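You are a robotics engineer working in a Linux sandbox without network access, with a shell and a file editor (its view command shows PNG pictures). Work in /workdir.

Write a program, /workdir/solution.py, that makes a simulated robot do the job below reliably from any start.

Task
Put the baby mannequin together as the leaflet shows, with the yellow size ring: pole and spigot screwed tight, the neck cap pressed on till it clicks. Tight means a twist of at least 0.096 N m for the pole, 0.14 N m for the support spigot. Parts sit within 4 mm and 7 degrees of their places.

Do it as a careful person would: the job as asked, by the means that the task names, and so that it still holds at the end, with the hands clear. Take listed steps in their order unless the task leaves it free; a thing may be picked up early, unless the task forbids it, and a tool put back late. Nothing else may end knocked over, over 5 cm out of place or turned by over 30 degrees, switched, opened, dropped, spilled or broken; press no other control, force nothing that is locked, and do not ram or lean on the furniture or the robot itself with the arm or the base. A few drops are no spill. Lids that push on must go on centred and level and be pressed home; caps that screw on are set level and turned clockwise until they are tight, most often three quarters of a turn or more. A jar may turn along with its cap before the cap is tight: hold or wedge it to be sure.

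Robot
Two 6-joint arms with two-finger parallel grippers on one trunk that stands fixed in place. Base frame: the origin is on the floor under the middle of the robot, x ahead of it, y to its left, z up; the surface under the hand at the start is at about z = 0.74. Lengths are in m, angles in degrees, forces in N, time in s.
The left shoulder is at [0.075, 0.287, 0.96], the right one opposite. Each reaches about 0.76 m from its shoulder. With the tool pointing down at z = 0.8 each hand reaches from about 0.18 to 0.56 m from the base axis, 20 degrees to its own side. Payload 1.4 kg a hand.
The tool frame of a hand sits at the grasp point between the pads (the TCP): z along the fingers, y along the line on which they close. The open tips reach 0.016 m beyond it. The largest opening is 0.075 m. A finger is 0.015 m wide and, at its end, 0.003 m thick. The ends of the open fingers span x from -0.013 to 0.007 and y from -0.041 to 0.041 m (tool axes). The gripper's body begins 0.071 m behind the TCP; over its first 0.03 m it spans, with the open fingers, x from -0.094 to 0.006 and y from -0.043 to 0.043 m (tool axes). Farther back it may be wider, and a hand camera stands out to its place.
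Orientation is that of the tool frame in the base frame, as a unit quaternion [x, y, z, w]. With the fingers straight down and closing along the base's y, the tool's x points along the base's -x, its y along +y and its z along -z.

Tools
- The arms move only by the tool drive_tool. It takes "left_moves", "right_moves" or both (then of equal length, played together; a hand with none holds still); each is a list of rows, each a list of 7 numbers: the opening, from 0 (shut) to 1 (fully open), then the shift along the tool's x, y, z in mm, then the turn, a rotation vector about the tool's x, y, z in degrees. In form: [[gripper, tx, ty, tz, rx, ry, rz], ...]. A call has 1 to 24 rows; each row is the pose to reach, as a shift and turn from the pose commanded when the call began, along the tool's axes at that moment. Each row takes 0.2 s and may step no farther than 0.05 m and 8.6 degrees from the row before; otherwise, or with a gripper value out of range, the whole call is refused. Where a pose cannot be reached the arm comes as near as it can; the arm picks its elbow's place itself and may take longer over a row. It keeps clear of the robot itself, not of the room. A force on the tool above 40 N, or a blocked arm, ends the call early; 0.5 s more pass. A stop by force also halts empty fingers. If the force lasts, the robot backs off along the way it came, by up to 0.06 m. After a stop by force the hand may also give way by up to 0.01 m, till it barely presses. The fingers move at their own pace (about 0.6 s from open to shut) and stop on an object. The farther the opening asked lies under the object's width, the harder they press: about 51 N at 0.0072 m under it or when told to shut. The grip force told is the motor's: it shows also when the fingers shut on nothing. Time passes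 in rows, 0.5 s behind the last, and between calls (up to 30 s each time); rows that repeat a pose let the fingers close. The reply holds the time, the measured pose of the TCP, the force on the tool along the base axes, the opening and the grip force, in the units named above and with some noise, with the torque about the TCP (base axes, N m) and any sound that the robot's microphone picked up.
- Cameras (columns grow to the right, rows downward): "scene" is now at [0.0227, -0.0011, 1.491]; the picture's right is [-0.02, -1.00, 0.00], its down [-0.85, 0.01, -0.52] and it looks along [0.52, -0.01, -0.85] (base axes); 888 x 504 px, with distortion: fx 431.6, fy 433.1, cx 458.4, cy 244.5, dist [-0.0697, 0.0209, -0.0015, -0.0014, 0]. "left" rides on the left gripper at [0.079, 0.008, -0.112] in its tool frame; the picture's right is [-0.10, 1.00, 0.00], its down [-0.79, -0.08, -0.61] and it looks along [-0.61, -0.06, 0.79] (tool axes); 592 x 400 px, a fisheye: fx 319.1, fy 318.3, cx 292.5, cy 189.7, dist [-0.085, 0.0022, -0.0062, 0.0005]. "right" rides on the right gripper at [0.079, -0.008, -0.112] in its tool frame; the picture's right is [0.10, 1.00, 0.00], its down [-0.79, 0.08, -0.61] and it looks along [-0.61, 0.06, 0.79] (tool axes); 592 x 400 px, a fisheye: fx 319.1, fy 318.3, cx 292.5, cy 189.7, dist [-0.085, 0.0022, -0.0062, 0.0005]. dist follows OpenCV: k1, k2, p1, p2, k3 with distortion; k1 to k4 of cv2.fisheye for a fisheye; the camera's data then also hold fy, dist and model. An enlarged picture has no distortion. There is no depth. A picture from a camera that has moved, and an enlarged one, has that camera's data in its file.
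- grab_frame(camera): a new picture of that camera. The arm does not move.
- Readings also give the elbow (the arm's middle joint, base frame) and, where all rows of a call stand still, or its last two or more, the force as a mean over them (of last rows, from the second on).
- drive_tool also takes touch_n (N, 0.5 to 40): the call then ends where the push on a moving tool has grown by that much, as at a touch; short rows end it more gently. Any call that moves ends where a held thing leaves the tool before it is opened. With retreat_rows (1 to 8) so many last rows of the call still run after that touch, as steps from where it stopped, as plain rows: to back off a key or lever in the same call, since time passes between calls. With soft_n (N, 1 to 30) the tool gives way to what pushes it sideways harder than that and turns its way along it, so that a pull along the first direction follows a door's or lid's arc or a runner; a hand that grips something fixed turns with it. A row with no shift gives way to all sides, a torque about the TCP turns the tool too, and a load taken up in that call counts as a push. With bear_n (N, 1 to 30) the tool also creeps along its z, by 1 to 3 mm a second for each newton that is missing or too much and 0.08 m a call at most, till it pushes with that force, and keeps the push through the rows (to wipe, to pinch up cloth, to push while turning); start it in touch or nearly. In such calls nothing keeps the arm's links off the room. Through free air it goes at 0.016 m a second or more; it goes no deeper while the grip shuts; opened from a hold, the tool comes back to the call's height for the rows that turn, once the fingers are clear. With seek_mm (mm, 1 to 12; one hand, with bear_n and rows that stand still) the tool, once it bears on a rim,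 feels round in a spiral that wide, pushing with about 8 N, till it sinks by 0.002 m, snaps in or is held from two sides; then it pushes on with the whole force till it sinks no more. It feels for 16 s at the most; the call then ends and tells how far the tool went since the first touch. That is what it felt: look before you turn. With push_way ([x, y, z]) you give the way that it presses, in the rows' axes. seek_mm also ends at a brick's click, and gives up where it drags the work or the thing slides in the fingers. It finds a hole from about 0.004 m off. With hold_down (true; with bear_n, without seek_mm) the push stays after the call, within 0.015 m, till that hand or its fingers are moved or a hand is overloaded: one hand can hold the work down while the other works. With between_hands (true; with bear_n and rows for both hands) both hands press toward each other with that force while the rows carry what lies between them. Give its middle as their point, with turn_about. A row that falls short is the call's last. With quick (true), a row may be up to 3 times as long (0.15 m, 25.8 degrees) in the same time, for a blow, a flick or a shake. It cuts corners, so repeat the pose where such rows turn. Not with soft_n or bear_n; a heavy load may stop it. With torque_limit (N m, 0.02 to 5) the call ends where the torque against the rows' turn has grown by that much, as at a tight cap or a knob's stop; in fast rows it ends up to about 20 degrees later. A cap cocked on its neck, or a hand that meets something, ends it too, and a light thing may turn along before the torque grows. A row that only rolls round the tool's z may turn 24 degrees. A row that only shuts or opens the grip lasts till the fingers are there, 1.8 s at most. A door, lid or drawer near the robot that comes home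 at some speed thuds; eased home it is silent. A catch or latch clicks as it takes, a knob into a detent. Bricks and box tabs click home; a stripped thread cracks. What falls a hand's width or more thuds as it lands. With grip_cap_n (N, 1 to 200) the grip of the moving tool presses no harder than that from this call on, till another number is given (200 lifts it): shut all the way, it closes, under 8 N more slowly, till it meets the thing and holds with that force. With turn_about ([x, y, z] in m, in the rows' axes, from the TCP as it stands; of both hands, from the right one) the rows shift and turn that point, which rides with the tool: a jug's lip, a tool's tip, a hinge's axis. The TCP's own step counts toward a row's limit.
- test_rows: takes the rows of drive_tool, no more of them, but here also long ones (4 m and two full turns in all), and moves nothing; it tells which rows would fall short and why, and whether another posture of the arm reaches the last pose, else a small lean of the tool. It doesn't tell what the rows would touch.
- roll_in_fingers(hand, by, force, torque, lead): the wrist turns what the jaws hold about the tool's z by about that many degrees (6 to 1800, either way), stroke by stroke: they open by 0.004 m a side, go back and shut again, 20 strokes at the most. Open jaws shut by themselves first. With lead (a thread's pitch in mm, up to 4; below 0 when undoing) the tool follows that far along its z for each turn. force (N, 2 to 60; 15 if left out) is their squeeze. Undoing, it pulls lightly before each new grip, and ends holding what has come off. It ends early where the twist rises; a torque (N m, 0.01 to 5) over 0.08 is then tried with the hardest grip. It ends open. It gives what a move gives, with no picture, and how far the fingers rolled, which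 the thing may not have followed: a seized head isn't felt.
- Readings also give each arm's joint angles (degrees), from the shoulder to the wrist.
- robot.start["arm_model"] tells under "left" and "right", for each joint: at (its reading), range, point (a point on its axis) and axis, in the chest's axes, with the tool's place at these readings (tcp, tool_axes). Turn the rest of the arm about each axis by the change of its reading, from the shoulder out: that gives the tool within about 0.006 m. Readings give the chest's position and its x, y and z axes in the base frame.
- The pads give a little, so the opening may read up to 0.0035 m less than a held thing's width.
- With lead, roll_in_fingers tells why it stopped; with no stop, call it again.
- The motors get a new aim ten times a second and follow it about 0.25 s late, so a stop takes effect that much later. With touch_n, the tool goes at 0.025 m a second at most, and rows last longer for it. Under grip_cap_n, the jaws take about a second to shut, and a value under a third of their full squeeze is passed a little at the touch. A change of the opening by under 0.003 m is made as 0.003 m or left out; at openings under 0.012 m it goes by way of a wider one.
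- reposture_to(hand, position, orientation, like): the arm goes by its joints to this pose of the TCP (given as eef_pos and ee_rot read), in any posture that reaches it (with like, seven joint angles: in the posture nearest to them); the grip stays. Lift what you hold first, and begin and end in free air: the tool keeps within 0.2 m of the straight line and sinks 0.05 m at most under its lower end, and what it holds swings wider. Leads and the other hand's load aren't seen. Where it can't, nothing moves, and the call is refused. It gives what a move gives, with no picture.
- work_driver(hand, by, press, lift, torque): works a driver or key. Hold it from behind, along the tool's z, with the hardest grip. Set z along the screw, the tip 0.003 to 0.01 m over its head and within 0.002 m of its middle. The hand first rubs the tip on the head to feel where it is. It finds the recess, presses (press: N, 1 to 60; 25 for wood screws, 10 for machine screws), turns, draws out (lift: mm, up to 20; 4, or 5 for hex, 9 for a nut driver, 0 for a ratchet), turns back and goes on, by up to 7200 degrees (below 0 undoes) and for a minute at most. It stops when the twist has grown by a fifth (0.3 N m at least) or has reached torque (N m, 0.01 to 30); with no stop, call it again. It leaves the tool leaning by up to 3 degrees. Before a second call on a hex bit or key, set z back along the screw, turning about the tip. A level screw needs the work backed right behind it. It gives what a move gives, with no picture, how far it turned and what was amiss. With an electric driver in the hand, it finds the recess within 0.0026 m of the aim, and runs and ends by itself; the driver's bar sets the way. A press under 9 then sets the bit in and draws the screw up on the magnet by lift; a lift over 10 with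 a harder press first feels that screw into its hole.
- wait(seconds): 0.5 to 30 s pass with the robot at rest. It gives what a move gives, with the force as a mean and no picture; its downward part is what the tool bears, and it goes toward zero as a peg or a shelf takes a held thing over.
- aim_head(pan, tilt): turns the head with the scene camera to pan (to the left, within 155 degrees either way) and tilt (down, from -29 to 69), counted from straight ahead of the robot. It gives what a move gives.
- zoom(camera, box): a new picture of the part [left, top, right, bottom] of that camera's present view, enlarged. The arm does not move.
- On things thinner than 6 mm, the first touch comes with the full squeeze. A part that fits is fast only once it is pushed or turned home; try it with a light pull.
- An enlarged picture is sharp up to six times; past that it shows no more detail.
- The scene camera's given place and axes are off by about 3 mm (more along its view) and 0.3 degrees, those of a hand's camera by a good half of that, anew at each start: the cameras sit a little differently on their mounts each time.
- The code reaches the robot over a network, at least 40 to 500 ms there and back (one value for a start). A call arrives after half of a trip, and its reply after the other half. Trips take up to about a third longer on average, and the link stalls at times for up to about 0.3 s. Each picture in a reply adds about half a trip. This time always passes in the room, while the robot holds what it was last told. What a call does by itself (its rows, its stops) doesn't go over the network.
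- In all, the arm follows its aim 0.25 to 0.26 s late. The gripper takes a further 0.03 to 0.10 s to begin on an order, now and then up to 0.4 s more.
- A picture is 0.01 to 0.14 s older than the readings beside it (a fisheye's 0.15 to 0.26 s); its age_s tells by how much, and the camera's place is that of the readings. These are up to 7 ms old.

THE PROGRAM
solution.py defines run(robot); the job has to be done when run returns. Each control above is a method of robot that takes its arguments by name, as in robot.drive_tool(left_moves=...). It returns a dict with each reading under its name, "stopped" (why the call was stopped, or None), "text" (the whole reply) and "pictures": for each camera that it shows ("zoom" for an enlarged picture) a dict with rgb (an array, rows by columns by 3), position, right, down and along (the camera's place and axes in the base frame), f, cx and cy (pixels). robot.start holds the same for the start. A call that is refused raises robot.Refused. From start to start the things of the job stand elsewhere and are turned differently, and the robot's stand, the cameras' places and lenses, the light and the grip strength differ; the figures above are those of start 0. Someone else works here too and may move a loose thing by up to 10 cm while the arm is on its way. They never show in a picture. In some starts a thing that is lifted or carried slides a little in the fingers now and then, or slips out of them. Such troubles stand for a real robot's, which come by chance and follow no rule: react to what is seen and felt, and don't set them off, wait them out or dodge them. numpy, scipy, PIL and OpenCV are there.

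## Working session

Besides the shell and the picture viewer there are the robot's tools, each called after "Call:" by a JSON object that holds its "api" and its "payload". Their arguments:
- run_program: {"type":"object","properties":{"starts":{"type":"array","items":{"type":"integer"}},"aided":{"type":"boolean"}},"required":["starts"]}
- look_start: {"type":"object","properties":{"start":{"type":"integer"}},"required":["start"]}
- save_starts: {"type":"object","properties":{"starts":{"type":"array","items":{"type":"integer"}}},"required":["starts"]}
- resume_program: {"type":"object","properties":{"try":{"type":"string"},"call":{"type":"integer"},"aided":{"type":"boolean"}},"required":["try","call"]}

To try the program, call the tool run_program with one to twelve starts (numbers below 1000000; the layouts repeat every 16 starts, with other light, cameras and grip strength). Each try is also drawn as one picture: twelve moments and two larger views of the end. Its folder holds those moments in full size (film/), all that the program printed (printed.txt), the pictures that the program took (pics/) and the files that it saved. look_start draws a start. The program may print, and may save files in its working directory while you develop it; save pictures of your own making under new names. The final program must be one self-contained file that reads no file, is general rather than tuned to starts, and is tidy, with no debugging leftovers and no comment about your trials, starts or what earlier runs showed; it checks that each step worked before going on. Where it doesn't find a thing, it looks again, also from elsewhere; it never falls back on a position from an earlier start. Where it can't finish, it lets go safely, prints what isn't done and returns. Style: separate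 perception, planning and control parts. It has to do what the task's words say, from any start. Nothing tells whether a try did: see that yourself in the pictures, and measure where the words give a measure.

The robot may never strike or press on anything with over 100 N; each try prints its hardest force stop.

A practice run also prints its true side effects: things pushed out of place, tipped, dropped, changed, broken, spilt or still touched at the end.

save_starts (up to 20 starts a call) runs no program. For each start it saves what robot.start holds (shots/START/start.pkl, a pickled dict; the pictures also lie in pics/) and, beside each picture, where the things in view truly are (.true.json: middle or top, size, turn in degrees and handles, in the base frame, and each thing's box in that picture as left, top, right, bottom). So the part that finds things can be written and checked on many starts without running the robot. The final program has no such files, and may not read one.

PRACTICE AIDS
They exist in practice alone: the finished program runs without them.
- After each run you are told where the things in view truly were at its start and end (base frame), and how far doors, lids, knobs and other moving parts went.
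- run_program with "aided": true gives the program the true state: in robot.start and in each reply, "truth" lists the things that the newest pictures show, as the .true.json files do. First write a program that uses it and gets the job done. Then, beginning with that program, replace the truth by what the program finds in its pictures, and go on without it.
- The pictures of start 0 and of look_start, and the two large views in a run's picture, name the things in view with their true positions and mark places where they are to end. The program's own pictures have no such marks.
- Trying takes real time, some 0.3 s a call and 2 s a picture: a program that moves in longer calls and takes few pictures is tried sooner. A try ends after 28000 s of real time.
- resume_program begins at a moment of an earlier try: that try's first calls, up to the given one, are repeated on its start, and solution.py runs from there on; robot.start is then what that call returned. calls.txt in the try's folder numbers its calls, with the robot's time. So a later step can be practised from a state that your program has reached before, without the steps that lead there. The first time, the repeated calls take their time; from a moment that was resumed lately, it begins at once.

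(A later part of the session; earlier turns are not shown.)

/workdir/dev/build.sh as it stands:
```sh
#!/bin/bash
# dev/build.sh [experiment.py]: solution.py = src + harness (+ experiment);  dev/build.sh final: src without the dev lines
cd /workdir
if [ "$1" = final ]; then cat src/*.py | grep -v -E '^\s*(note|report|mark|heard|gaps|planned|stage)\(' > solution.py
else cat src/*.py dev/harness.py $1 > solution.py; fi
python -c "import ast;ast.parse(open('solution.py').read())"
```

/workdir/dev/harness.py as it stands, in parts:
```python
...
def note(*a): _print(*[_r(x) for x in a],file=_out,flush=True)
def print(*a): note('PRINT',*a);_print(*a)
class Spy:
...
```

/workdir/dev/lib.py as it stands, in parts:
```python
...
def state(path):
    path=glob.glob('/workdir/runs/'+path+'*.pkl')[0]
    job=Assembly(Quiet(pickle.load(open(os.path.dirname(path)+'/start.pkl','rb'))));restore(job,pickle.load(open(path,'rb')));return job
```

Call:
{"api": "run_program", "payload": {"starts": [48,49,50,51,52,53,54,55], "aided": true}}

```text
start 48: the program ran to its end; ended at 1139 s after 469 calls; force stops 0; side effects: wj yellow ring is still touched; picture: runs/030_start48/film.png
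truly, at the start (base frame, m): mannequin foot middle [0.409, 0.007, 0.756], turned 81.0 degrees; cover ring middle [0.497, -0.16, 0.746], turned -68.0 degrees; yellow size ring middle [0.408, -0.484, 0.749], turned 152.0 degrees; hip piece middle [0.462, 0.229, 0.807], turned -91.0 degrees; waist piece middle [0.61, 0.21, 0.787], turned 86.0 degrees; chest piece middle [0.45, 0.413, 0.809], turned 167.0 degrees; neck piece middle [0.362, -0.368, 0.761], turned 148.0 degrees; mannequin arm middle [0.601, -0.433, 0.763], turned 52.0 degrees; mannequin arm middle [0.546, 0.045, 0.762], turned -38.0 degrees; pole middle [0.419, -0.164, 0.749], turned -9.0 degrees; support spigot middle [0.61, -0.113, 0.752], turned 59.0 degrees; neck cap middle [0.511, -0.36, 0.753], turned -85.0 degrees; peg board middle [0.36, -0.222, 0.752], turned -83.0 degrees; blue size ring middle [0.472, -0.29, 0.749], turned -90.0 degrees; arm holder middle [0.63, -0.234, 0.817], turned -88.0 degrees
truly, at the end (base frame, m): mannequin foot middle [0.389, -0.018, 0.756], turned -98.0 degrees; cover ring middle [0.389, -0.017, 0.756], turned -38.0 degrees; yellow size ring middle [0.39, -0.018, 0.804], turned -142.0 degrees; hip piece middle [0.462, 0.229, 0.807], turned -91.0 degrees; waist piece middle [0.61, 0.21, 0.787], turned 86.0 degrees; chest piece middle [0.45, 0.413, 0.809], turned 167.0 degrees; mannequin arm middle [0.601, -0.433, 0.763], turned 52.0 degrees; mannequin arm middle [0.546, 0.045, 0.762], turned -38.0 degrees; pole middle [0.389, -0.018, 0.795], turned -31.0 degrees; support spigot middle [0.61, -0.113, 0.752], turned 59.0 degrees; neck cap middle [0.511, -0.36, 0.753], turned -85.0 degrees; peg board middle [0.36, -0.222, 0.752], turned -83.0 degrees; blue size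 ring middle [0.472, -0.29, 0.749], turned -90.0 degrees; arm holder middle [0.63, -0.234, 0.817], turned -88.0 degrees
The yellow: the yellow is not home.
The yellow: found no free way for the arm.
While letting go: found no free way for the arm.
While letting go: found no free way for the arm.
While letting go: found no free way for the arm.
The yellow: found no free way for the arm.
While letting go: found no free way for the arm.
While letting go: found no free way for the arm.
While letting go: found no free way for the arm.
The yellow: found no free way for the arm.
While letting go: found no free way for the arm.
While letting go: found no free way for the arm.
While letting go: found no free way for the arm.
The yellow: found no free way for the arm.
While letting go: found no free way for the arm.
While letting go: found no free way for the arm.
While letting go: found no free way for the arm.
The yellow: found no free way for the arm.
While letting go: found no free way for the arm.
While letting go: found no free way for the arm.
While letting go: found no free way for the arm.
The yellow: found no free way for the arm.
While letting go: found no free way for the arm.
While letting go: found no free way for the arm.
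While letting go: found no free way for the arm.
While letting go: found no free way for the arm.
While letting go: found no free way for the arm.
While letting go: found no free way for the arm.
Not done: yellow, spigot, hip, waist, chest, arm, arm, neck, cap.

start 49: the program ran to its end; ended at 2337 s after 1433 calls; force stops 0; side effects: none; picture: runs/030_start49/film.png
truly, at the start (base frame, m): mannequin foot middle [0.426, 0.123, 0.756], turned 6.0 degrees; cover ring middle [0.286, 0.18, 0.746], turned 14.0 degrees; yellow size ring middle [0.697, -0.1, 0.749], turned 88.0 degrees; hip piece middle [0.441, 0.307, 0.807], turned 168.0 degrees; waist piece middle [0.616, 0.194, 0.787], turned 89.0 degrees; chest piece middle [0.516, 0.529, 0.809], turned -53.0 degrees; neck piece middle [0.332, -0.286, 0.761], turned -158.0 degrees; mannequin arm middle [0.617, -0.104, 0.772], turned 0.0 degrees; mannequin arm middle [0.467, -0.027, 0.761], turned -62.0 degrees; pole middle [0.407, 0.026, 0.749], turned -80.0 degrees; support spigot middle [0.451, -0.26, 0.752], turned -93.0 degrees; neck cap middle [0.556, -0.229, 0.753], turned 14.0 degrees; peg board middle [0.332, -0.09, 0.752], turned -90.0 degrees; blue size ring middle [0.422, -0.19, 0.749], turned -90.0 degrees; arm holder middle [0.517, -0.106, 0.817], turned -90.0 degrees
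truly, at the end (base frame, m): mannequin foot middle [0.432, 0.132, 0.756], turned -106.0 degrees; cover ring middle [0.432, 0.132, 0.756], turned 20.0 degrees; yellow size ring middle [0.431, 0.132, 0.771], turned 4.0 degrees; hip piece middle [0.432, 0.132, 0.864], turned 97.0 degrees; waist piece middle [0.432, 0.132, 0.954], turned 97.0 degrees; chest piece middle [0.432, 0.132, 1.046], turned -83.0 degrees; neck piece middle [0.604, 0.171, 0.761], turned 170.0 degrees; mannequin arm middle [0.419, 0.244, 0.997], turned 97.0 degrees; mannequin arm middle [0.445, 0.021, 0.997], turned -83.0 degrees; pole middle [0.432, 0.132, 0.795], turned -99.0 degrees; neck cap middle [0.604, 0.171, 0.788], turned -68.0 degrees; returns tray middle [0.49, -0.73, 0.775], turned -86.0 degrees
The yellow: the yellow does not go on.
The spigot: a pose is out of reach.
The arm: the arm is not where it was.
While letting go: found no free way for the arm.
While letting go: found no free way for the arm.
While letting go: found no free way for the arm.
The arm: found no free way for the arm.
While letting go: found no free way for the arm.
While letting go: found no free way for the arm.
While letting go: found no free way for the arm.
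The arm: found no free way for the arm.
While letting go: found no free way for the arm.
While letting go: found no free way for the arm.
While letting go: found no free way for the arm.
The cap: the cap or the foot is not where it was.
The cap: the fingers have missed the cap.
The cap: the cap is not where it was.
The cap: the cap is not where it was.
The cap: the cap is not where it was.
The cap: the cap is not where it was.
The cap: the cap is not where it was.
Not done: cap.

start 50: the program ran to its end; ended at 3375 s after 2064 calls; force stops 3, the hardest at 43 N; side effects: wj form cap is still touched; picture: runs/030_start50/film.png
truly, at the start (base frame, m): mannequin foot middle [0.522, 0.111, 0.756], turned -92.0 degrees; cover ring middle [0.351, 0.062, 0.746], turned -22.0 degrees; yellow size ring middle [0.506, -0.018, 0.749], turned 169.0 degrees; hip piece middle [0.392, 0.361, 0.807], turned -144.0 degrees; waist piece middle [0.615, 0.43, 0.787], turned 91.0 degrees; chest piece middle [0.439, 0.58, 0.809], turned 60.0 degrees; neck piece middle [0.476, -0.35, 0.761], turned 138.0 degrees; mannequin arm middle [0.611, -0.176, 0.767], turned 21.0 degrees; mannequin arm middle [0.504, -0.134, 0.763], turned 20.0 degrees; pole middle [0.346, 0.173, 0.749], turned -50.0 degrees; support spigot middle [0.337, -0.302, 0.752], turned 119.0 degrees; neck cap middle [0.666, -0.296, 0.753], turned -106.0 degrees; blue size ring middle [0.471, -0.188, 0.749], turned -89.0 degrees; peg board middle [0.382, -0.09, 0.752], turned -90.0 degrees; arm holder middle [0.569, -0.136, 0.817], turned -89.0 degrees; returns tray middle [0.54, -0.73, 0.775], turned -86.0 degrees
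truly, at the end (base frame, m): mannequin foot middle [0.453, 0.131, 0.756], turned 145.0 degrees; cover ring middle [0.453, 0.131, 0.756], turned 149.0 degrees; yellow size ring middle [0.453, 0.132, 0.771], turned -167.0 degrees; hip piece middle [0.454, 0.132, 0.864], turned -104.0 degrees; waist piece middle [0.454, 0.131, 0.954], turned 76.0 degrees; chest piece middle [0.455, 0.13, 1.046], turned 76.0 degrees; neck piece middle [0.35, -0.369, 0.854], turned 38.0 degrees; mannequin arm middle [0.427, 0.021, 0.997], turned -104.0 degrees; mannequin arm middle [0.482, 0.239, 0.997], turned 76.0 degrees; neck cap middle [0.347, -0.361, 0.878], turned 158.0 degrees; blue size ring middle [0.469, -0.189, 0.749], turned -91.0 degrees; peg board middle [0.382, -0.09, 0.752], turned -90.0 degrees; arm holder middle [0.569, -0.137, 0.817], turned -89.0 degrees; returns tray middle [0.54, -0.73, 0.775], turned -86.0 degrees
The pole: the pole does not go on.
The pole: the pole is not where it was.
The pole: the pole has slipped out of the fingers.
The pole: the pole does not go on.
The yellow: the yellow does not go on.
The yellow: the yellow does not go on.
The spigot: a pose is out of reach.
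The arm: found no free way for the arm.
While letting go: found no free way for the arm.
While letting go: found no free way for the arm.
While letting go: found no free way for the arm.
The neck: found no free way for the arm.
The cap: found no free way for the arm.
The cap: the cap or the foot is not where it was.
While letting go: the left arm was stopped: stopped in row 15 (left hand): the force on the tool passed its limit at 40 N (the readings are from after the stop); the commanded pose is now the measured one.
While letting go: the left arm was stopped: stopped in row 23 (left hand): the force on the tool passed its limit at 40 N (the readings are from after the stop); the commanded pose is now the measured one.
While letting go: the left arm was stopped: stopped in row 23 (left hand): the force on the tool passed its limit at 43 N (the readings are from after the stop); the commanded pose is now the measured one.
The cap: the cap does not go on.
While letting go: a pose is out of reach.
While letting go: a pose is out of reach.
While letting go: a pose is out of reach.
The cap: found no free way for the arm.
While letting go: a pose is out of reach.
While letting go: a pose is out of reach.
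While letting go: a pose is out of reach.
The cap: found no free way for the arm.
While letting go: a pose is out of reach.
While letting go: a pose is out of reach.
While letting go: a pose is out of reach.
The cap: found no free way for the arm.
While letting go: a pose is out of reach.
While letting go: a pose is out of reach.
While letting go: a pose is out of reach.
The cap: found no free way for the arm.
While letting go: a pose is out of reach.
While letting go: a pose is out of reach.
While letting go: a pose is out of reach.
While letting go: a pose is out of reach.
While letting go: a pose is out of reach.
While letting go: a pose is out of reach.
Not done: cap.

start 51: the program ran to its end; ended at 3597 s after 2147 calls; force stops 6, the hardest at 42 N; side effects: wj arm holder tipped; wj arm holder was pushed out of place; wj form stock was pushed out of place; wj blue ring was pushed out of place; picture: runs/030_start51/film.png
truly, at the start (base frame, m): mannequin foot middle [0.482, 0.179, 0.756], turned 89.0 degrees; cover ring middle [0.342, 0.165, 0.746], turned 66.0 degrees; yellow size ring middle [0.368, -0.184, 0.749], turned 93.0 degrees; hip piece middle [0.358, 0.404, 0.807], turned -85.0 degrees; waist piece middle [0.54, 0.391, 0.787], turned -78.0 degrees; chest piece middle [0.543, 0.596, 0.809], turned -82.0 degrees; neck piece middle [0.682, -0.01, 0.761], turned 69.0 degrees; mannequin arm middle [0.488, -0.01, 0.763], turned 142.0 degrees; mannequin arm middle [0.567, -0.153, 0.809], turned -43.0 degrees; pole middle [0.521, -0.243, 0.749], turned 100.0 degrees; support spigot middle [0.428, 0.054, 0.752], turned 133.0 degrees; neck cap middle [0.321, -0.263, 0.753], turned -54.0 degrees; peg board middle [0.332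, -0.04, 0.752], turned -90.0 degrees; blue size ring middle [0.422, -0.14, 0.749], turned -90.0 degrees; arm holder middle [0.52, -0.09, 0.817], turned -90.0 degrees
truly, at the end (base frame, m): mannequin foot middle [0.479, 0.173, 0.756], turned 13.0 degrees; cover ring middle [0.479, 0.173, 0.756], turned -91.0 degrees; yellow size ring middle [0.478, 0.174, 0.771], turned 118.0 degrees; hip piece middle [0.478, 0.173, 0.864], turned -86.0 degrees; waist piece middle [0.478, 0.173, 0.954], turned -86.0 degrees; chest piece middle [0.479, 0.173, 1.046], turned -86.0 degrees; neck piece middle [0.388, 0.533, 0.761], turned 70.0 degrees; mannequin arm middle [0.47, 0.284, 0.997], turned 94.0 degrees; mannequin arm middle [0.488, 0.061, 0.997], turned -86.0 degrees; neck cap middle [0.388, 0.533, 0.788], turned -24.0 degrees; arm holder middle [0.361, -0.501, 0.782], turned 38.0 degrees; returns tray middle [0.49, -0.68, 0.775], turned -86.0 degrees
The pole: the pole does not go on.
The pole: the pole does not go on.
The pole: the pole does not go on.
The yellow: the yellow or the foot is not where it was.
The yellow: the yellow does not go on.
The yellow: the yellow or the foot is not where it was.
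The yellow: the yellow does not go on.
The spigot: a pose is out of reach.
The neck: the neck is not where it was.
The neck: found no way to handle the neck.
The neck: the neck is not where it was.
The neck: found no free way for the arm.
The neck: found no free way for the arm.
The cap: the cap or the foot is not where it was.
While letting go: the left arm was stopped: stopped in row 16 (left hand): the force on the tool passed its limit at 40 N (the readings are from after the stop); the commanded pose is now the measured one.
While letting go: the left arm was stopped: stopped in row 4 (left hand): the force on the tool passed its limit at 40 N (the readings are from after the stop); the commanded pose is now the measured one.
While letting go: the left arm was stopped: stopped in row 4 (left hand): the force on the tool passed its limit at 40 N (the readings are from after the stop); the commanded pose is now the measured one.
The cap: the cap or the foot is not where it was.
While letting go: the left arm was stopped: stopped in row 5 (left hand): the force on the tool passed its limit at 41 N (the readings are from after the stop); the commanded pose is now the measured one.
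While letting go: the left arm was stopped: stopped in row 15 (left hand): the force on the tool passed its limit at 42 N (the readings are from after the stop); the commanded pose is now the measured one.
While letting go: the left arm was stopped: stopped in row 24 (left hand): the force on the tool passed its limit at 42 N (the readings are from after the stop); the commanded pose is now the measured one.
The cap: the cap or the foot is not where it was.
The cap: found no way to handle the cap.
The cap: found no way to handle the cap.
The cap: found no way to handle the cap.
The cap: found no way to handle the cap.
Not done: cap.

start 52: the program ran to its end; ended at 1162 s after 444 calls; force stops 0; side effects: none; picture: runs/030_start52/film.png
truly, at the start (base frame, m): mannequin foot middle [0.494, 0.128, 0.756], turned 95.0 degrees; cover ring middle [0.733, 0.037, 0.746], turned -103.0 degrees; yellow size ring middle [0.346, 0.039, 0.749], turned 95.0 degrees; hip piece middle [0.399, 0.346, 0.807], turned -80.0 degrees; waist piece middle [0.568, 0.358, 0.787], turned -84.0 degrees; chest piece middle [0.464, 0.579, 0.809], turned 14.0 degrees; neck piece middle [0.575, -0.281, 0.761], turned 77.0 degrees; mannequin arm middle [0.461, -0.253, 0.762], turned -145.0 degrees; mannequin arm middle [0.468, -0.111, 0.761], turned -25.0 degrees; pole middle [0.311, 0.228, 0.749], turned 38.0 degrees; support spigot middle [0.692, 0.099, 0.752], turned 84.0 degrees; neck cap middle [0.497, -0.305, 0.753], turned 83.0 degrees; peg board middle [0.379, -0.091, 0.752], turned -91.0 degrees; blue size ring middle [0.472, -0.19, 0.749], turned -90.0 degrees; arm holder middle [0.561, -0.149, 0.817], turned -85.0 degrees
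truly, at the end (base frame, m): mannequin foot middle [0.494, 0.128, 0.756], turned 95.0 degrees; cover ring middle [0.733, 0.037, 0.746], turned -103.0 degrees; yellow size ring middle [0.346, 0.039, 0.749], turned 95.0 degrees; hip piece middle [0.394, 0.338, 0.807], turned -71.0 degrees; chest piece middle [0.394, 0.337, 0.989], turned -72.0 degrees; neck piece middle [0.575, -0.281, 0.761], turned 77.0 degrees; mannequin arm middle [0.428, 0.23, 0.94], turned -72.0 degrees; mannequin arm middle [0.528, -0.015, 0.762], turned 30.0 degrees; pole middle [0.311, 0.228, 0.749], turned 38.0 degrees; support spigot middle [0.692, 0.099, 0.752], turned 84.0 degrees; neck cap middle [0.497, -0.305, 0.753], turned 83.0 degrees; peg board middle [0.378, -0.091, 0.752], turned -91.0 degrees; arm holder middle [0.561, -0.149, 0.817], turned -85.0 degrees; blue size ring middle [0.472, -0.19, 0.749], turned -90.0 degrees
The arm: the arm does not go on.
The arm: found no free way for the arm.
While letting go: found no free way for the arm.
While letting go: found no free way for the arm.
While letting go: found no free way for the arm.
The arm: found no free way for the arm.
While letting go: found no free way for the arm.
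While letting go: found no free way for the arm.
While letting go: found no free way for the arm.
The arm: found no free way for the arm.
While letting go: found no free way for the arm.
While letting go: found no free way for the arm.
While letting go: found no free way for the arm.
The arm: found no free way for the arm.
While letting go: found no free way for the arm.
While letting go: found no free way for the arm.
While letting go: found no free way for the arm.
The arm: found no free way for the arm.
While letting go: found no free way for the arm.
While letting go: found no free way for the arm.
While letting go: found no free way for the arm.
The arm: found no free way for the arm.
While letting go: found no free way for the arm.
While letting go: found no free way for the arm.
While letting go: found no free way for the arm.
The arm: found no free way for the arm.
While letting go: found no free way for the arm.
While letting go: found no free way for the arm.
While letting go: found no free way for the arm.
While letting go: found no free way for the arm.
While letting go: found no free way for the arm.
While letting go: found no free way for the arm.
Not done: arm, neck, cap.

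start 53: the program ran to its end; ended at 1158 s after 432 calls; force stops 0; side effects: none; picture: runs/030_start53/film.png
truly, at the start (base frame, m): mannequin foot middle [0.5, 0.12, 0.756], turned -90.0 degrees; cover ring middle [0.354, 0.022, 0.746], turned 27.0 degrees; yellow size ring middle [0.683, 0.089, 0.749], turned -60.0 degrees; hip piece middle [0.4, 0.34, 0.807], turned -80.0 degrees; waist piece middle [0.575, 0.347, 0.787], turned -104.0 degrees; chest piece middle [0.566, 0.549, 0.809], turned 45.0 degrees; neck piece middle [0.709, -0.109, 0.761], turned 80.0 degrees; mannequin arm middle [0.558, -0.34, 0.762], turned 72.0 degrees; mannequin arm middle [0.492, -0.115, 0.763], turned 109.0 degrees; pole middle [0.412, -0.167, 0.761], turned -152.0 degrees; support spigot middle [0.613, -0.022, 0.752], turned -14.0 degrees; neck cap middle [0.488, -0.379, 0.753], turned 115.0 degrees; peg board middle [0.39, -0.118, 0.752], turned -96.0 degrees; blue size ring middle [0.478, -0.201, 0.749], turned -101.0 degrees; arm holder middle [0.571, -0.136, 0.817], turned -92.0 degrees
truly, at the end (base frame, m): mannequin foot middle [0.5, 0.12, 0.756], turned -90.0 degrees; cover ring middle [0.354, 0.022, 0.746], turned 27.0 degrees; yellow size ring middle [0.683, 0.089, 0.749], turned -60.0 degrees; hip piece middle [0.399, 0.34, 0.807], turned -80.0 degrees; waist piece middle [0.399, 0.341, 0.897], turned -80.0 degrees; chest piece middle [0.399, 0.341, 0.989], turned 100.0 degrees; neck piece middle [0.671, 0.242, 0.761], turned 92.0 degrees; mannequin arm middle [0.558, -0.34, 0.762], turned 72.0 degrees; mannequin arm middle [0.492, -0.115, 0.763], turned 109.0 degrees; pole middle [0.412, -0.167, 0.761], turned -152.0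 degrees; support spigot middle [0.613, -0.022, 0.752], turned -14.0 degrees; neck cap middle [0.671, 0.242, 0.788], turned 171.0 degrees; leaflet middle [0.89, 0.472, 0.873], turned -92.0 degrees; arm holder middle [0.571, -0.136, 0.817], turned -92.0 degrees; peg board middle [0.39, -0.118, 0.752], turned -96.0 degrees
The neck: found no free way for the arm.
While letting go: found no free way for the arm.
While letting go: found no free way for the arm.
The cap: the cap does not go on.
While letting go: found no free way for the arm.
While letting go: found no free way for the arm.
While letting go: found no free way for the arm.
The cap: found no free way for the arm.
While letting go: found no free way for the arm.
While letting go: found no free way for the arm.
While letting go: found no free way for the arm.
The cap: found no free way for the arm.
While letting go: found no free way for the arm.
While letting go: found no free way for the arm.
While letting go: found no free way for the arm.
The cap: found no free way for the arm.
While letting go: found no free way for the arm.
While letting go: found no free way for the arm.
While letting go: found no free way for the arm.
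The cap: found no free way for the arm.
While letting go: found no free way for the arm.
While letting go: found no free way for the arm.
While letting go: found no free way for the arm.
The cap: found no free way for the arm.
While letting go: found no free way for the arm.
While letting go: found no free way for the arm.
While letting go: found no free way for the arm.
The cap: found no free way for the arm.
While letting go: found no free way for the arm.
While letting go: found no free way for the arm.
While letting go: found no free way for the arm.
While letting go: found no free way for the arm.
While letting go: found no free way for the arm.
While letting go: found no free way for the arm.
Not done: cap, arm, arm.

start 54: the program ran to its end; ended at 1859 s after 1105 calls; force stops 13, the hardest at 44 N; side effects: none; picture: runs/030_start54/film.png
truly, at the start (base frame, m): mannequin foot middle [0.508, 0.155, 0.756], turned -87.0 degrees; cover ring middle [0.559, 0.015, 0.746], turned 19.0 degrees; yellow size ring middle [0.67, 0.144, 0.749], turned 118.0 degrees; hip piece middle [0.389, 0.368, 0.807], turned -87.0 degrees; waist piece middle [0.588, 0.357, 0.787], turned 79.0 degrees; chest piece middle [0.543, 0.565, 0.809], turned 131.0 degrees; neck piece middle [0.44, -0.269, 0.761], turned 156.0 degrees; mannequin arm middle [0.604, -0.348, 0.763], turned 47.0 degrees; mannequin arm middle [0.687, -0.121, 0.763], turned -123.0 degrees; pole middle [0.385, 0.015, 0.749], turned 162.0 degrees; support spigot middle [0.402, -0.057, 0.765], turned 106.0 degrees; neck cap middle [0.408, -0.382, 0.753], turned -104.0 degrees; peg board middle [0.427, -0.073, 0.752], turned -61.0 degrees; blue size ring middle [0.472, -0.19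, 0.749], turned -90.0 degrees
truly, at the end (base frame, m): mannequin foot middle [0.508, 0.155, 0.756], turned -87.0 degrees; cover ring middle [0.559, 0.015, 0.746], turned 19.0 degrees; yellow size ring middle [0.67, 0.144, 0.749], turned 118.0 degrees; hip piece middle [0.388, 0.362, 0.807], turned -106.0 degrees; waist piece middle [0.389, 0.362, 0.897], turned 74.0 degrees; chest piece middle [0.389, 0.363, 0.989], turned 74.0 degrees; neck piece middle [0.347, 0.109, 0.761], turned 161.0 degrees; mannequin arm middle [0.359, 0.255, 0.94], turned -106.0 degrees; mannequin arm middle [0.419, 0.471, 0.94], turned 74.0 degrees; pole middle [0.388, 0.003, 0.749], turned 137.0 degrees; support spigot middle [0.402, -0.057, 0.765], turned 105.0 degrees; neck cap middle [0.347, 0.109, 0.788], turned 9.0 degrees
he cap: found no free way for the arm.
While letting go: the left arm was stopped: stopped in row 19 (left hand): the force on the tool passed its limit at 42 N (the readings are from after the stop); the commanded pose is now the measured one.
While letting go: the left arm was stopped: stopped in row 19 (left hand): the force on the tool passed its limit at 42 N (the readings are from after the stop); the commanded pose is now the measured one.
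While letting go: the left arm was stopped: stopped in row 20 (left hand): the force on the tool passed its limit at 44 N (the readings are from after the stop); the commanded pose is now the measured one.
The cap: found no free way for the arm.
While letting go: the left arm was stopped: stopped in row 20 (left hand): the force on the tool passed its limit at 43 N (the readings are from after the stop); the commanded pose is now the measured one.
While letting go: the left arm was stopped: stopped in row 20 (left hand): the force on the tool passed its limit at 43 N (the readings are from after the stop); the commanded pose is now the measured one.
While letting go: the left arm was stopped: stopped in row 19 (left hand): the force on the tool passed its limit at 42 N (the readings are from after the stop); the commanded pose is now the measured one.
The cap: found no free way for the arm.
While letting go: the left arm was stopped: stopped in row 21 (left hand): the force on the tool passed its limit at 42 N (the readings are from after the stop); the commanded pose is now the measured one.
While letting go: the left arm was stopped: stopped in row 24 (left hand): the force on the tool passed its limit at 42 N (the readings are from after the stop); the commanded pose is now the measured one.
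While letting go: the left arm was stopped: stopped in row 24 (left hand): the force on the tool passed its limit at 41 N (the readings are from after the stop); the commanded pose is now the measured one.
The cap: found no free way for the arm.
While letting go: the left arm was stopped: stopped in row 23 (left hand): the force on the tool passed its limit at 44 N (the readings are from after the stop); the commanded pose is now the measured one.
While letting go: the cap has slipped out of the fingers.
The cap: the cap does not go on.
While letting go: a pose is out of reach.
While letting go: a pose is out of reach.
While letting go: a pose is out of reach.
The cap: the cap or the hip is not where it was.
Not done: cap.

start 55: the program ran to its end; ended at 320 s after 153 calls; force stops 0; side effects: wj form waist is still touched; picture: runs/030_start55/film.png
truly, at the start (base frame, m): mannequin foot middle [0.559, 0.179, 0.756], turned 86.0 degrees; cover ring middle [0.422, -0.192, 0.746], turned 153.0 degrees; yellow size ring middle [0.739, -0.131, 0.749], turned 28.0 degrees; hip piece middle [0.456, 0.374, 0.807], turned -80.0 degrees; waist piece middle [0.608, 0.393, 0.787], turned -87.0 degrees; chest piece middle [0.526, 0.592, 0.809], turned -34.0 degrees; neck piece middle [0.47, -0.293, 0.761], turned -149.0 degrees; mannequin arm middle [0.64, 0.026, 0.764], turned -96.0 degrees; mannequin arm middle [0.555, -0.028, 0.764], turned 28.0 degrees; pole middle [0.391, 0.188, 0.749], turned -110.0 degrees; support spigot middle [0.456, -0.13, 0.752], turned -81.0 degrees; neck cap middle [0.567, -0.229, 0.753], turned 102.0 degrees; blue size ring middle [0.522, -0.14, 0.749], turned -90.0 degrees; peg board middle [0.436, -0.037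, 0.752], turned -87.0 degrees
truly, at the end (base frame, m): mannequin foot middle [0.559, 0.179, 0.756], turned 86.0 degrees; cover ring middle [0.422, -0.192, 0.746], turned 153.0 degrees; yellow size ring middle [0.739, -0.131, 0.749], turned 28.0 degrees; hip piece middle [0.456, 0.374, 0.807], turned -80.0 degrees; waist piece middle [0.593, 0.392, 0.803], turned -87.0 degrees; chest piece middle [0.526, 0.592, 0.809], turned -34.0 degrees; neck piece middle [0.47, -0.293, 0.761], turned -149.0 degrees; mannequin arm middle [0.64, 0.026, 0.764], turned -96.0 degrees; mannequin arm middle [0.555, -0.028, 0.764], turned 28.0 degrees; pole middle [0.391, 0.188, 0.749], turned -110.0 degrees; support spigot middle [0.456, -0.13, 0.752], turned -81.0 degrees; neck cap middle [0.567, -0.229, 0.753], turned 102.0 degrees; leaflet middle [0.852, 0.554, 0.873], turned -81.0 degrees
The waist: found no free way for the arm.
While letting go: a pose is out of reach.
While letting go: a pose is out of reach.
While letting go: a pose is out of reach.
The waist: found no free way for the arm.
While letting go: a pose is out of reach.
While letting go: a pose is out of reach.
While letting go: a pose is out of reach.
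The waist: found no free way for the arm.
While letting go: a pose is out of reach.
While letting go: a pose is out of reach.
While letting go: a pose is out of reach.
The waist: found no free way for the arm.
While letting go: a pose is out of reach.
While letting go: a pose is out of reach.
While letting go: a pose is out of reach.
The waist: found no free way for the arm.
While letting go: a pose is out of reach.
While letting go: a pose is out of reach.
While letting go: a pose is out of reach.
The waist: found no free way for the arm.
While letting go: a pose is out of reach.
While letting go: a pose is out of reach.
While letting go: a pose is out of reach.
The waist: found no free way for the arm.
While letting go: a pose is out of reach.
While letting go: a pose is out of reach.
While letting go: a pose is out of reach.
While letting go: a pose is out of reach.
While letting go: a pose is out of reach.
While letting go: a pose is out of reach.
Not done: waist, chest, neck, cap, arm, arm.
```

```bash
cd /workdir
sed -i "s/^def print(\*a): note('PRINT',\*a);_print(\*a)/def print(*a):\n    note('PRINT',*a)\n    if a[0].startswith(('Not done','The mannequin is','Cannot')): _print(*a)/" dev/harness.py
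for s in 48 49 50 51 52 53 54 55; do tail -1 runs/030_start$s/out.txt | cut -c1-200; done; grep -v -E "^    @|locate" runs/030_start48/out.txt | cut -c1-210 | head -120
```

```text
END sim 1138.6 real 2669 cpu 700 MB 408 {'drive_tool': (269, 1584), 'aim_head': (1, 1), 'grab_frame': (88, 117), 'zoom': (111, 111)}
END sim 2337.0 real 4247 cpu 628 MB 916 {'drive_tool': (877, 2961), 'aim_head': (1, 1), 'grab_frame': (225, 253), 'zoom': (330, 307)}
END sim 3374.7 real 5882 cpu 564 MB 934 {'drive_tool': (1260, 4282), 'aim_head': (1, 1), 'grab_frame': (304, 371), 'zoom': (498, 564), 'reposture_to': (1, 1)}
END sim 3597.1 real 6077 cpu 427 MB 985 {'drive_tool': (1297, 4349), 'aim_head': (1, 2), 'grab_frame': (320, 457), 'zoom': (529, 766)}
END sim 1161.8 real 2288 cpu 734 MB 823 {'drive_tool': (264, 1210), 'aim_head': (1, 1), 'grab_frame': (68, 91), 'zoom': (111, 102)}
END sim 1157.9 real 2470 cpu 770 MB 407 {'drive_tool': (266, 1346), 'aim_head': (1, 1), 'grab_frame': (69, 93), 'zoom': (96, 79)}
END sim 1859.4 real 3544 cpu 383 MB 975 {'drive_tool': (711, 2696), 'aim_head': (1, 1), 'grab_frame': (150, 170), 'zoom': (243, 202)}
END sim 319.0 real 671 cpu 195 MB 796 {'drive_tool': (66, 295), 'aim_head': (1, 3), 'grab_frame': (41, 66), 'zoom': (45, 47)}
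  seek 1 ['<yellow [ 408 -484  749] y152 t0 err [ 5.5 -4.5  0. ] t0>', '<arm [546  45 762] y-38 t67 err [ 9.3 -1.7  1.4] t69>', '<cap [ 511 -360  753] y-85 t0 err [ 7.  -4.1  0.5] t0>', '<blue [ 472 -290  749] 
  seek 9 ['<arm [546  45 762] y-38 t67 err [ 7.9 -2.1  0.6] t68>', '<pole [ 419 -164  749] y-9 t90 err [ 6.6 -2.4  0.2] t91>', '<spigot [ 610 -113  752] y59 t95 err [ 8.6 -3.6  0.9] t94>', '<arm [ 601 -433  763
===== cover1 @38 sim 61 real 140 cpu 38
plan foot @45 cpu39 0.09 ['r w24 t0'] True [401 -19 741]
  trimmed [ 0.07 -0.22  0.74 11.56  2.21  3.61]
  width 23.5 23.6 51.1
plan foot @59 cpu40 0.03 ['r w25 t3'] True [401 -19 741]
  put down [ 1.11  2.17 -3.42  6.09 -0.09  4.12]
plan cover @71 cpu41 2.4 ['r w54 t15'] True [400 -18 750]
  trimmed [ -0.62  -0.52   0.35  -3.57 -14.14  -0.93]
  width 52.1 54.0 51.1
plan cover @85 cpu42 2.27 ['r w54 t16'] True [400 -18 750]
  @92 hover [4.12 2.63 7.42] of 12 [-0.4  0.5 -0.8]
  @97 hover [-2.44 -0.95  9.28] of 12 [ 0.4  0.3 -0.4]
  @100 hover [-2.46 -0.02  9.25] of 12 [-0.5  0.5  0.1]
  @103 lowered [ 3.   -0.55 -2.64] of 12 [-2.8 -3.3  6.8]
  @104 drawn [-1.07 -0.82 -7.96] of 12 [-3.8 -3.5  3.5]
  @105 slid [ -0.05  -1.26 -12.85] of 12 [-1.4 -0.9  3.5]
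  @109 seen [ -0.13  -0.54 -11.48] of 12 [-0.8 -1.1 -1. ]
  seat True 0.54 1.3 <cover [393 -16 756] y-39 t0 err [ 7.2 -2.1  1. ] t1> <foot [392 -17 756] y-100 t0 err [ 8.3 -1.6  1.3] t1>
===== pole1 @113 sim 170 real 292 cpu 44
plan pole @121 cpu45 0.62 ['r w18 t21'] True [400 -18 767]
  reconsider [0.57, 0.17, 0.5, 0.13, 0.11, 0.11, 0.08, 0.0] 0.71 [0.57, 0.5] <pole [ 419 -164  749] y-9 t90 err [ 6.3 -2.2  0.3] t91> <pole [ 419 -164  749] y-9 t90 err [ 7.1 -2.3 -0. ] t90>
  trimmed [-0.17 -0.42  0.36 -3.11  6.35 -0.42]
  width 17.0 18.0 50.9
plan pole @136 cpu48 0.13 ['r w19 t20'] True [400 -18 767]
  @147 hover [0.68 0.45 3.58] of 6 [ 0.2  0.9 -1. ]
  @151 hover [-0.24  0.34  2.54] of 6 [ 0.  -0.8 -0.3]
  @156 hover [-0.54 -0.93  2.82] of 6 [ 0.4 -0.5 -0.9]
  @158 lowered [ 1.08 -0.6  -4.09] of 6 [ 0.8 -0.7  1.2]
  @159 slid [ 2.38  0.04 -6.31] of 6 [-6.1 -6.   5.3]
  @163 seen [ 0.02 -0.64 -6.26] of 6 [-3.7 -0.1  1.3]
  seat True 0.46 0.39 <pole [390 -17 800] y-30 t0 err [ 7.  -2.2  0.4] t1> <foot [390 -17 756] y-98 t0 err [ 7.3 -2.3  0.7] t0>
screw right 156.61 -78.39
  stroke 0.65 [0.06 0.08 0.04 0.08 0.07] 17.2 51.5 <pole [390 -17 800] y-30 t0 err [ 7.9 -2.3  0.7] t0> <foot [390 -17 756] y-98 t0 err [ 8.2 -2.3  0.7] t0>
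  stroke 1.3 [0.05 0.05 0.06 0.06 0.05] 17.0 51.1 <pole [390 -17 799] y95 t0 err [ 8.2 -2.5  1.7] t0> <foot [390 -17 756] y-98 t0 err [ 8.5 -2.4  0.8] t0>
  stroke 1.95 [0.02 0.08 0.06 0.02 0.08] 17.0 50.6 <pole [390 -17 798] y-140 t0 err [ 8.4 -2.4  2.6] t0> <foot [390 -17 756] y-98 t0 err [ 8.5 -2.3  0.8] t0>
  stroke 2.61 [0.05 0.09 0.05 0.08 0.07] 17.0 51.1 <pole [390 -17 798] y-15 t0 err [ 8.7 -2.3  2.4] t0> <foot [390 -17 756] y-98 t0 err [ 8.7 -2.2  0.9] t0>
  stroke 3.26 [0.09 0.07 0.05 0.06 0.06] 17.0 51.6 <pole [390 -18 797] y110 t0 err [ 9.  -1.5  3.3] t0> <foot [390 -18 756] y-98 t0 err [ 8.8 -1.4  0.9] t0>
  stroke 3.91 [0.07 0.08 0.04 0.03 0.07] 17.2 50.8 <pole [390 -18 796] y-125 t0 err [ 9.3 -1.6  4.2] t1> <foot [390 -18 756] y-98 t0 err [ 9.  -1.4  1. ] t0>
  stroke 4.29 [0.32 0.37 0.31] 16.9 50.8 <pole [389 -18 795] y2 t0 err [10.6 -1.5  5.1] t1> <foot [389 -18 756] y-98 t0 err [10.1 -1.3  1.1] t0>
===== yellow1 @260 sim 425 real 637 cpu 53
plan yellow @269 cpu54 1.3 ['r w34 t15'] True [397 -19 762]
  trimmed [-0.53  0.22  0.21 -2.   -7.05 -1.06]
  width 32.8 34.0 51.1
plan yellow @282 cpu55 0.89 ['r w35 t15'] True [397 -19 762]
  @290 hover [ 0.75 -1.28 10.45] of 55 [0.6 0.5 0.4]
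  @294 hover [-1.64 -0.59 10.85] of 55 [-0.3 -1.5 -0.9]
  @297 lowered [ 2.41 -1.16 -1.53] of 55 [-3.  -3.3  5.6]
  @298 drawn [-1.32 -0.98 -6.51] of 55 [-1.6 -2.   0.3]
  @300 slid [  0.48   0.13 -56.41] of 55 [-0.9  1.2  6. ]
  @304 seen [  3.79  -0.12 -57.03] of 55 [-0.7 -0.5  0.1]
  @312 hover [ 0.53 -1.16  8.44] of 55 [ 1.   0.7 -0.1]
  @318 hover [-0.87  1.31  8.78] of 55 [-0.3 -1.1 -0.2]
  @321 lowered [ 2.32  0.82 -1.59] of 55 [-3.1 -1.8  6.4]
  @322 drawn [-1.27  0.71 -3.04] of 55 [ 0.6  1.1 -1.2]
  @323 drawn [-1.76 -0.31 -9.09] of 55 [-4.1 -3.9 -0.2]
  @325 slid [  0.63  -0.26 -56.78] of 55 [0.7 0.  7.8]
  @329 seen [  3.31  -1.56 -57.67] of 55 [-0.6  0.9  2. ]
  @337 hover [1.29 0.28 7.93] of 55 [1.6 0.4 0.1]
  @343 hover [-1.37 -0.58  8.58] of 55 [ 0.4 -0.6 -0.5]
  @346 lowered [ 2.07 -0.7  -1.94] of 55 [-2.1 -1.9  6.6]
  @347 drawn [-1.6   0.81 -3.2 ] of 55 [ 1.8  1.4 -0.3]
  @348 drawn [-1.85  1.5  -9.22] of 55 [-3.8 -4.1  1.2]
  @350 slid [  0.58  -1.43 -57.31] of 55 [ 0.8 -0.3  6.5]
  @354 seen [  0.85  -0.04 -55.21] of 55 [-1.1 -0.1  2.1]
  seat True 2.64 7.09 <yellow [389 -18 771] y-141 t0 err [ 5.2 -2.2 -0.4] t8> <pole [389 -18 795] y-31 t0 err [ 7.3 -1.6  1.5] t1>
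PRINT The yellow: the yellow is not home.
    self.do(*step)   File "solution.py", line 2730, in do     ~~~~~~~~~~^^^^^^     self.check_seat(body, hand)   File "solution.py", line 2702, in check_seat <run_path>.Trouble: the yellow is not home
===== trouble @358 sim 556 real 849 cpu 60
===== yellow1 @361 sim 564 real 856 cpu 60
plan yellow @368 cpu61 2.36 ['r w34 t9'] True [395 -19 763]
  trimmed [ 0.58 -0.07 -0.14  7.87 15.51 -2.5 ]
  width 31.0 34.0 51.1
plan yellow @385 cpu62 1.07 ['r w33 t6'] True [395 -19 763]
PRINT The yellow: found no free way for the arm.
  File "solution.py", line 2684, in mount     ~~~~~~~~~~~~~~~^^^^^^^^^^^^^^^^^^^^^^^^^^^^^^^^^^^^^^^^^^^^^^^^^^^     self.travel_to(hand, hand.solve(T) + hand.bias(hand.solve(T)))   File "solution.py", line 241
===== trouble @385 sim 587 real 899 cpu 70
PRINT While letting go: found no free way for the arm.
PRINT While letting go: found no free way for the arm.
PRINT While letting go: found no free way for the arm.
===== yellow1 @397 sim 640 real 1038 cpu 127
PRINT The yellow: found no free way for the arm.
  File "solution.py", line 2650, in review     ~~~~~~~~~~~~~~~~~~^^^^^^^^^^^^^     self.travel_to(hand, self.PARKED + hand.bias(self.PARKED))   File "solution.py", line 2418, in travel_to   File "solution.py", 
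===== trouble @397 sim 640 real 1064 cpu 152
PRINT While letting go: found no free way for the arm.
PRINT While letting go: found no free way for the arm.
PRINT While letting go: found no free way for the arm.
===== yellow1 @409 sim 725 real 1329 cpu 222
PRINT The yellow: found no free way for the arm.
  File "solution.py", line 2650, in review     ~~~~~~~~~~~~~~~~~~^^^^^^^^^^^^^     self.travel_to(hand, self.PARKED + hand.bias(self.PARKED))   File "solution.py", line 2418, in travel_to   File "solution.py", 
===== trouble @409 sim 725 real 1359 cpu 251
PRINT While letting go: found no free way for the arm.
PRINT While letting go: found no free way for the arm.
PRINT While letting go: found no free way for the arm.
===== yellow1 @421 sim 804 real 1627 cpu 316
PRINT The yellow: found no free way for the arm.
  File "solution.py", line 2650, in review     ~~~~~~~~~~~~~~~~~~^^^^^^^^^^^^^     self.travel_to(hand, self.PARKED + hand.bias(self.PARKED))   File "solution.py", line 2418, in travel_to   File "solution.py", 
===== trouble @421 sim 804 real 1668 cpu 347
PRINT While letting go: found no free way for the arm.
PRINT While letting go: found no free way for the arm.
PRINT While letting go: found no free way for the arm.
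===== yellow1 @433 sim 889 real 1949 cpu 420
PRINT The yellow: found no free way for the arm.
  File "solution.py", line 2650, in review     ~~~~~~~~~~~~~~~~~~^^^^^^^^^^^^^     self.travel_to(hand, self.PARKED + hand.bias(self.PARKED))   File "solution.py", line 2418, in travel_to   File "solution.py", 
===== trouble @433 sim 889 real 1989 cpu 454
PRINT While letting go: found no free way for the arm.
PRINT While letting go: found no free way for the arm.
PRINT While letting go: found no free way for the arm.
===== yellow1 @445 sim 976 real 2229 cpu 528
PRINT The yellow: found no free way for the arm.
  File "solution.py", line 2650, in review     ~~~~~~~~~~~~~~~~~~^^^^^^^^^^^^^     self.travel_to(hand, self.PARKED + hand.bias(self.PARKED))   File "solution.py", line 2418, in travel_to   File "solution.py", 
===== trouble @445 sim 976 real 2273 cpu 560
PRINT While letting go: found no free way for the arm.
PRINT While letting go: found no free way for the arm.
PRINT While letting go: found no free way for the arm.
PRINT While letting go: found no free way for the arm.
PRINT While letting go: found no free way for the arm.
PRINT While letting go: found no free way for the arm.
PRINT Not done: yellow, spigot, hip, waist, chest, arm, arm, neck, cap.
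```

```bash
cd /workdir; grep -E "^    @(28[0-9]|29|30|35)" runs/030_start48/out.txt | cut -c1-260; ls runs/030_start48/*.jpg | tr '\n' ' ' | sed 's#runs/030_start48/##g' | cut -c1-900; python - <<'EOF'
from PIL import Image
a=Image.open('/workdir/runs/030_start48/0304_yellow_foot.jpg');print(a.size);a.crop((0,0,2072,592)).resize((1554,444)).save('/tmp/a.png')
EOF
```

```text
    @282 look all 0.79 r1.1 yellow [0.84, 0.84] n166 d1.5/0.5 <yellow [ 407 -484  786] y152 t0 err [ 4.6 -3.7  0.7] t1>
    @287 look all 0.76 r1.0 yellow [0.79, 0.74, 0.82] n242 d1.1/1.8 <yellow [386 -20 842] y-133 t1 err [ 6.6 -2.4  1.5] t1> foot [0.82, 0.81, 0.79] n178 d0.6/0.6 <foot [389 -18 756] y-98 t0 err [ 7.8 -1.7  0.9] t0>
    @290 look all 0.76 r0.6 yellow [0.82, 0.75] n198 d0.3/0.7 <yellow [387 -18 836] y-136 t11 err [ 6.7 -2.4  1.1] t11> foot [0.81, 0.83] n89 d0.4/0.1 <foot [389 -18 756] y-98 t0 err [ 7.9 -2.1  0.8] t0>
    @294 look all 0.75 r0.4 yellow [0.8, 0.74] n196 d0.2/0.3 <yellow [389 -17 837] y-136 t11 err [ 6.7 -2.6  0.8] t11> foot [0.81, 0.83] n89 d0.3/0.0 <foot [389 -18 756] y-98 t0 err [ 7.8 -2.4  0.9] t0>
    @304 look all 0.68 r0.6 yellow [0.45, 0.35, 0.69] n108 d3.7/8.7 <yellow [389 -18 771] y-136 t0 err [ 5.7 -2.9 -1.2] t9> foot [0.79, 0.63, 0.82] n147 d0.8/0.3 <foot [389 -18 756] y-98 t0 err [ 8.1 -1.6  0.8] t0>
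    @309 look all 0.76 r0.9 yellow [0.79, 0.77, 0.81] n259 d3.7/8.7 <yellow [386 -21 836] y-136 t1 err [ 6.6 -1.9  0.9] t1> foot [0.81, 0.78, 0.78] n179 d0.1/1.6 <foot [389 -18 756] y-98 t0 err [ 8.1 -1.6  0.9] t0>
    @354 look all 0.68 r1.1 yellow [0.38, 0.46, 0.62] n117 d0.4/0.5 <yellow [389 -18 771] y-141 t0 err [ 6.7 -1.8  1.4] t0> foot [0.79, 0.53, 0.82] n145 d0.4/0.1 <foot [389 -18 756] y-98 t0 err [ 8.1 -1.6  0.9] t1>
    @358 look all 0.74 r0.7 yellow [0.52, 0.67] n82 d3.5/7.1 <yellow [389 -18 771] y-141 t0 err [ 5.2 -2.2 -0.9] t8>
0048_foot.jpg 0051_foot.jpg 0059_foot.jpg 0063_foot.jpg 0071_foot.jpg 0074_cover.jpg 0077_cover.jpg 0085_cover.jpg 0089_cover_foot.jpg 0092_cover_foot.jpg 0097_cover_foot.jpg 0100_cover_foot.jpg 0109_cover_foot.jpg 0113_cover.jpg 0124_.jpg 0125_pole.jpg 0128_pole.jpg 0136_pole.jpg 0141_pole_foot.jpg 0147_pole_foot.jpg 0151_pole_foot.jpg 0156_pole_foot.jpg 0163_pole_foot.jpg 0167_pole.jpg 0172_pole.jpg 0173_foot.jpg 0187_foot.jpg 0201_foot.jpg 0214_foot.jpg 0227_foot.jpg 0239_foot.jpg 0252_foot.jpg 0272_yellow.jpg 0275_yellow.jpg 0282_yellow.jpg 0287_yellow_foot.jpg 0290_yellow_foot.jpg 0294_yellow_foot.jpg 0304_yellow_foot.jpg 0309_yellow_foot.jpg 0312_yellow_foot.jpg 0318_yellow_foot.jpg 0329_yellow_foot.jpg 0334_yellow_foot.jpg 0337_yellow_foot.jpg 0343_yellow_foot.jpg 0354_yellow_foot.jpg 0358_yellow.jpg 0372_yellow.jpg 0375_yellow.jpg 0385_yellow.jpg 0389_yellow.jpg 0393_yellow.jpg 0
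(2072, 592)
```

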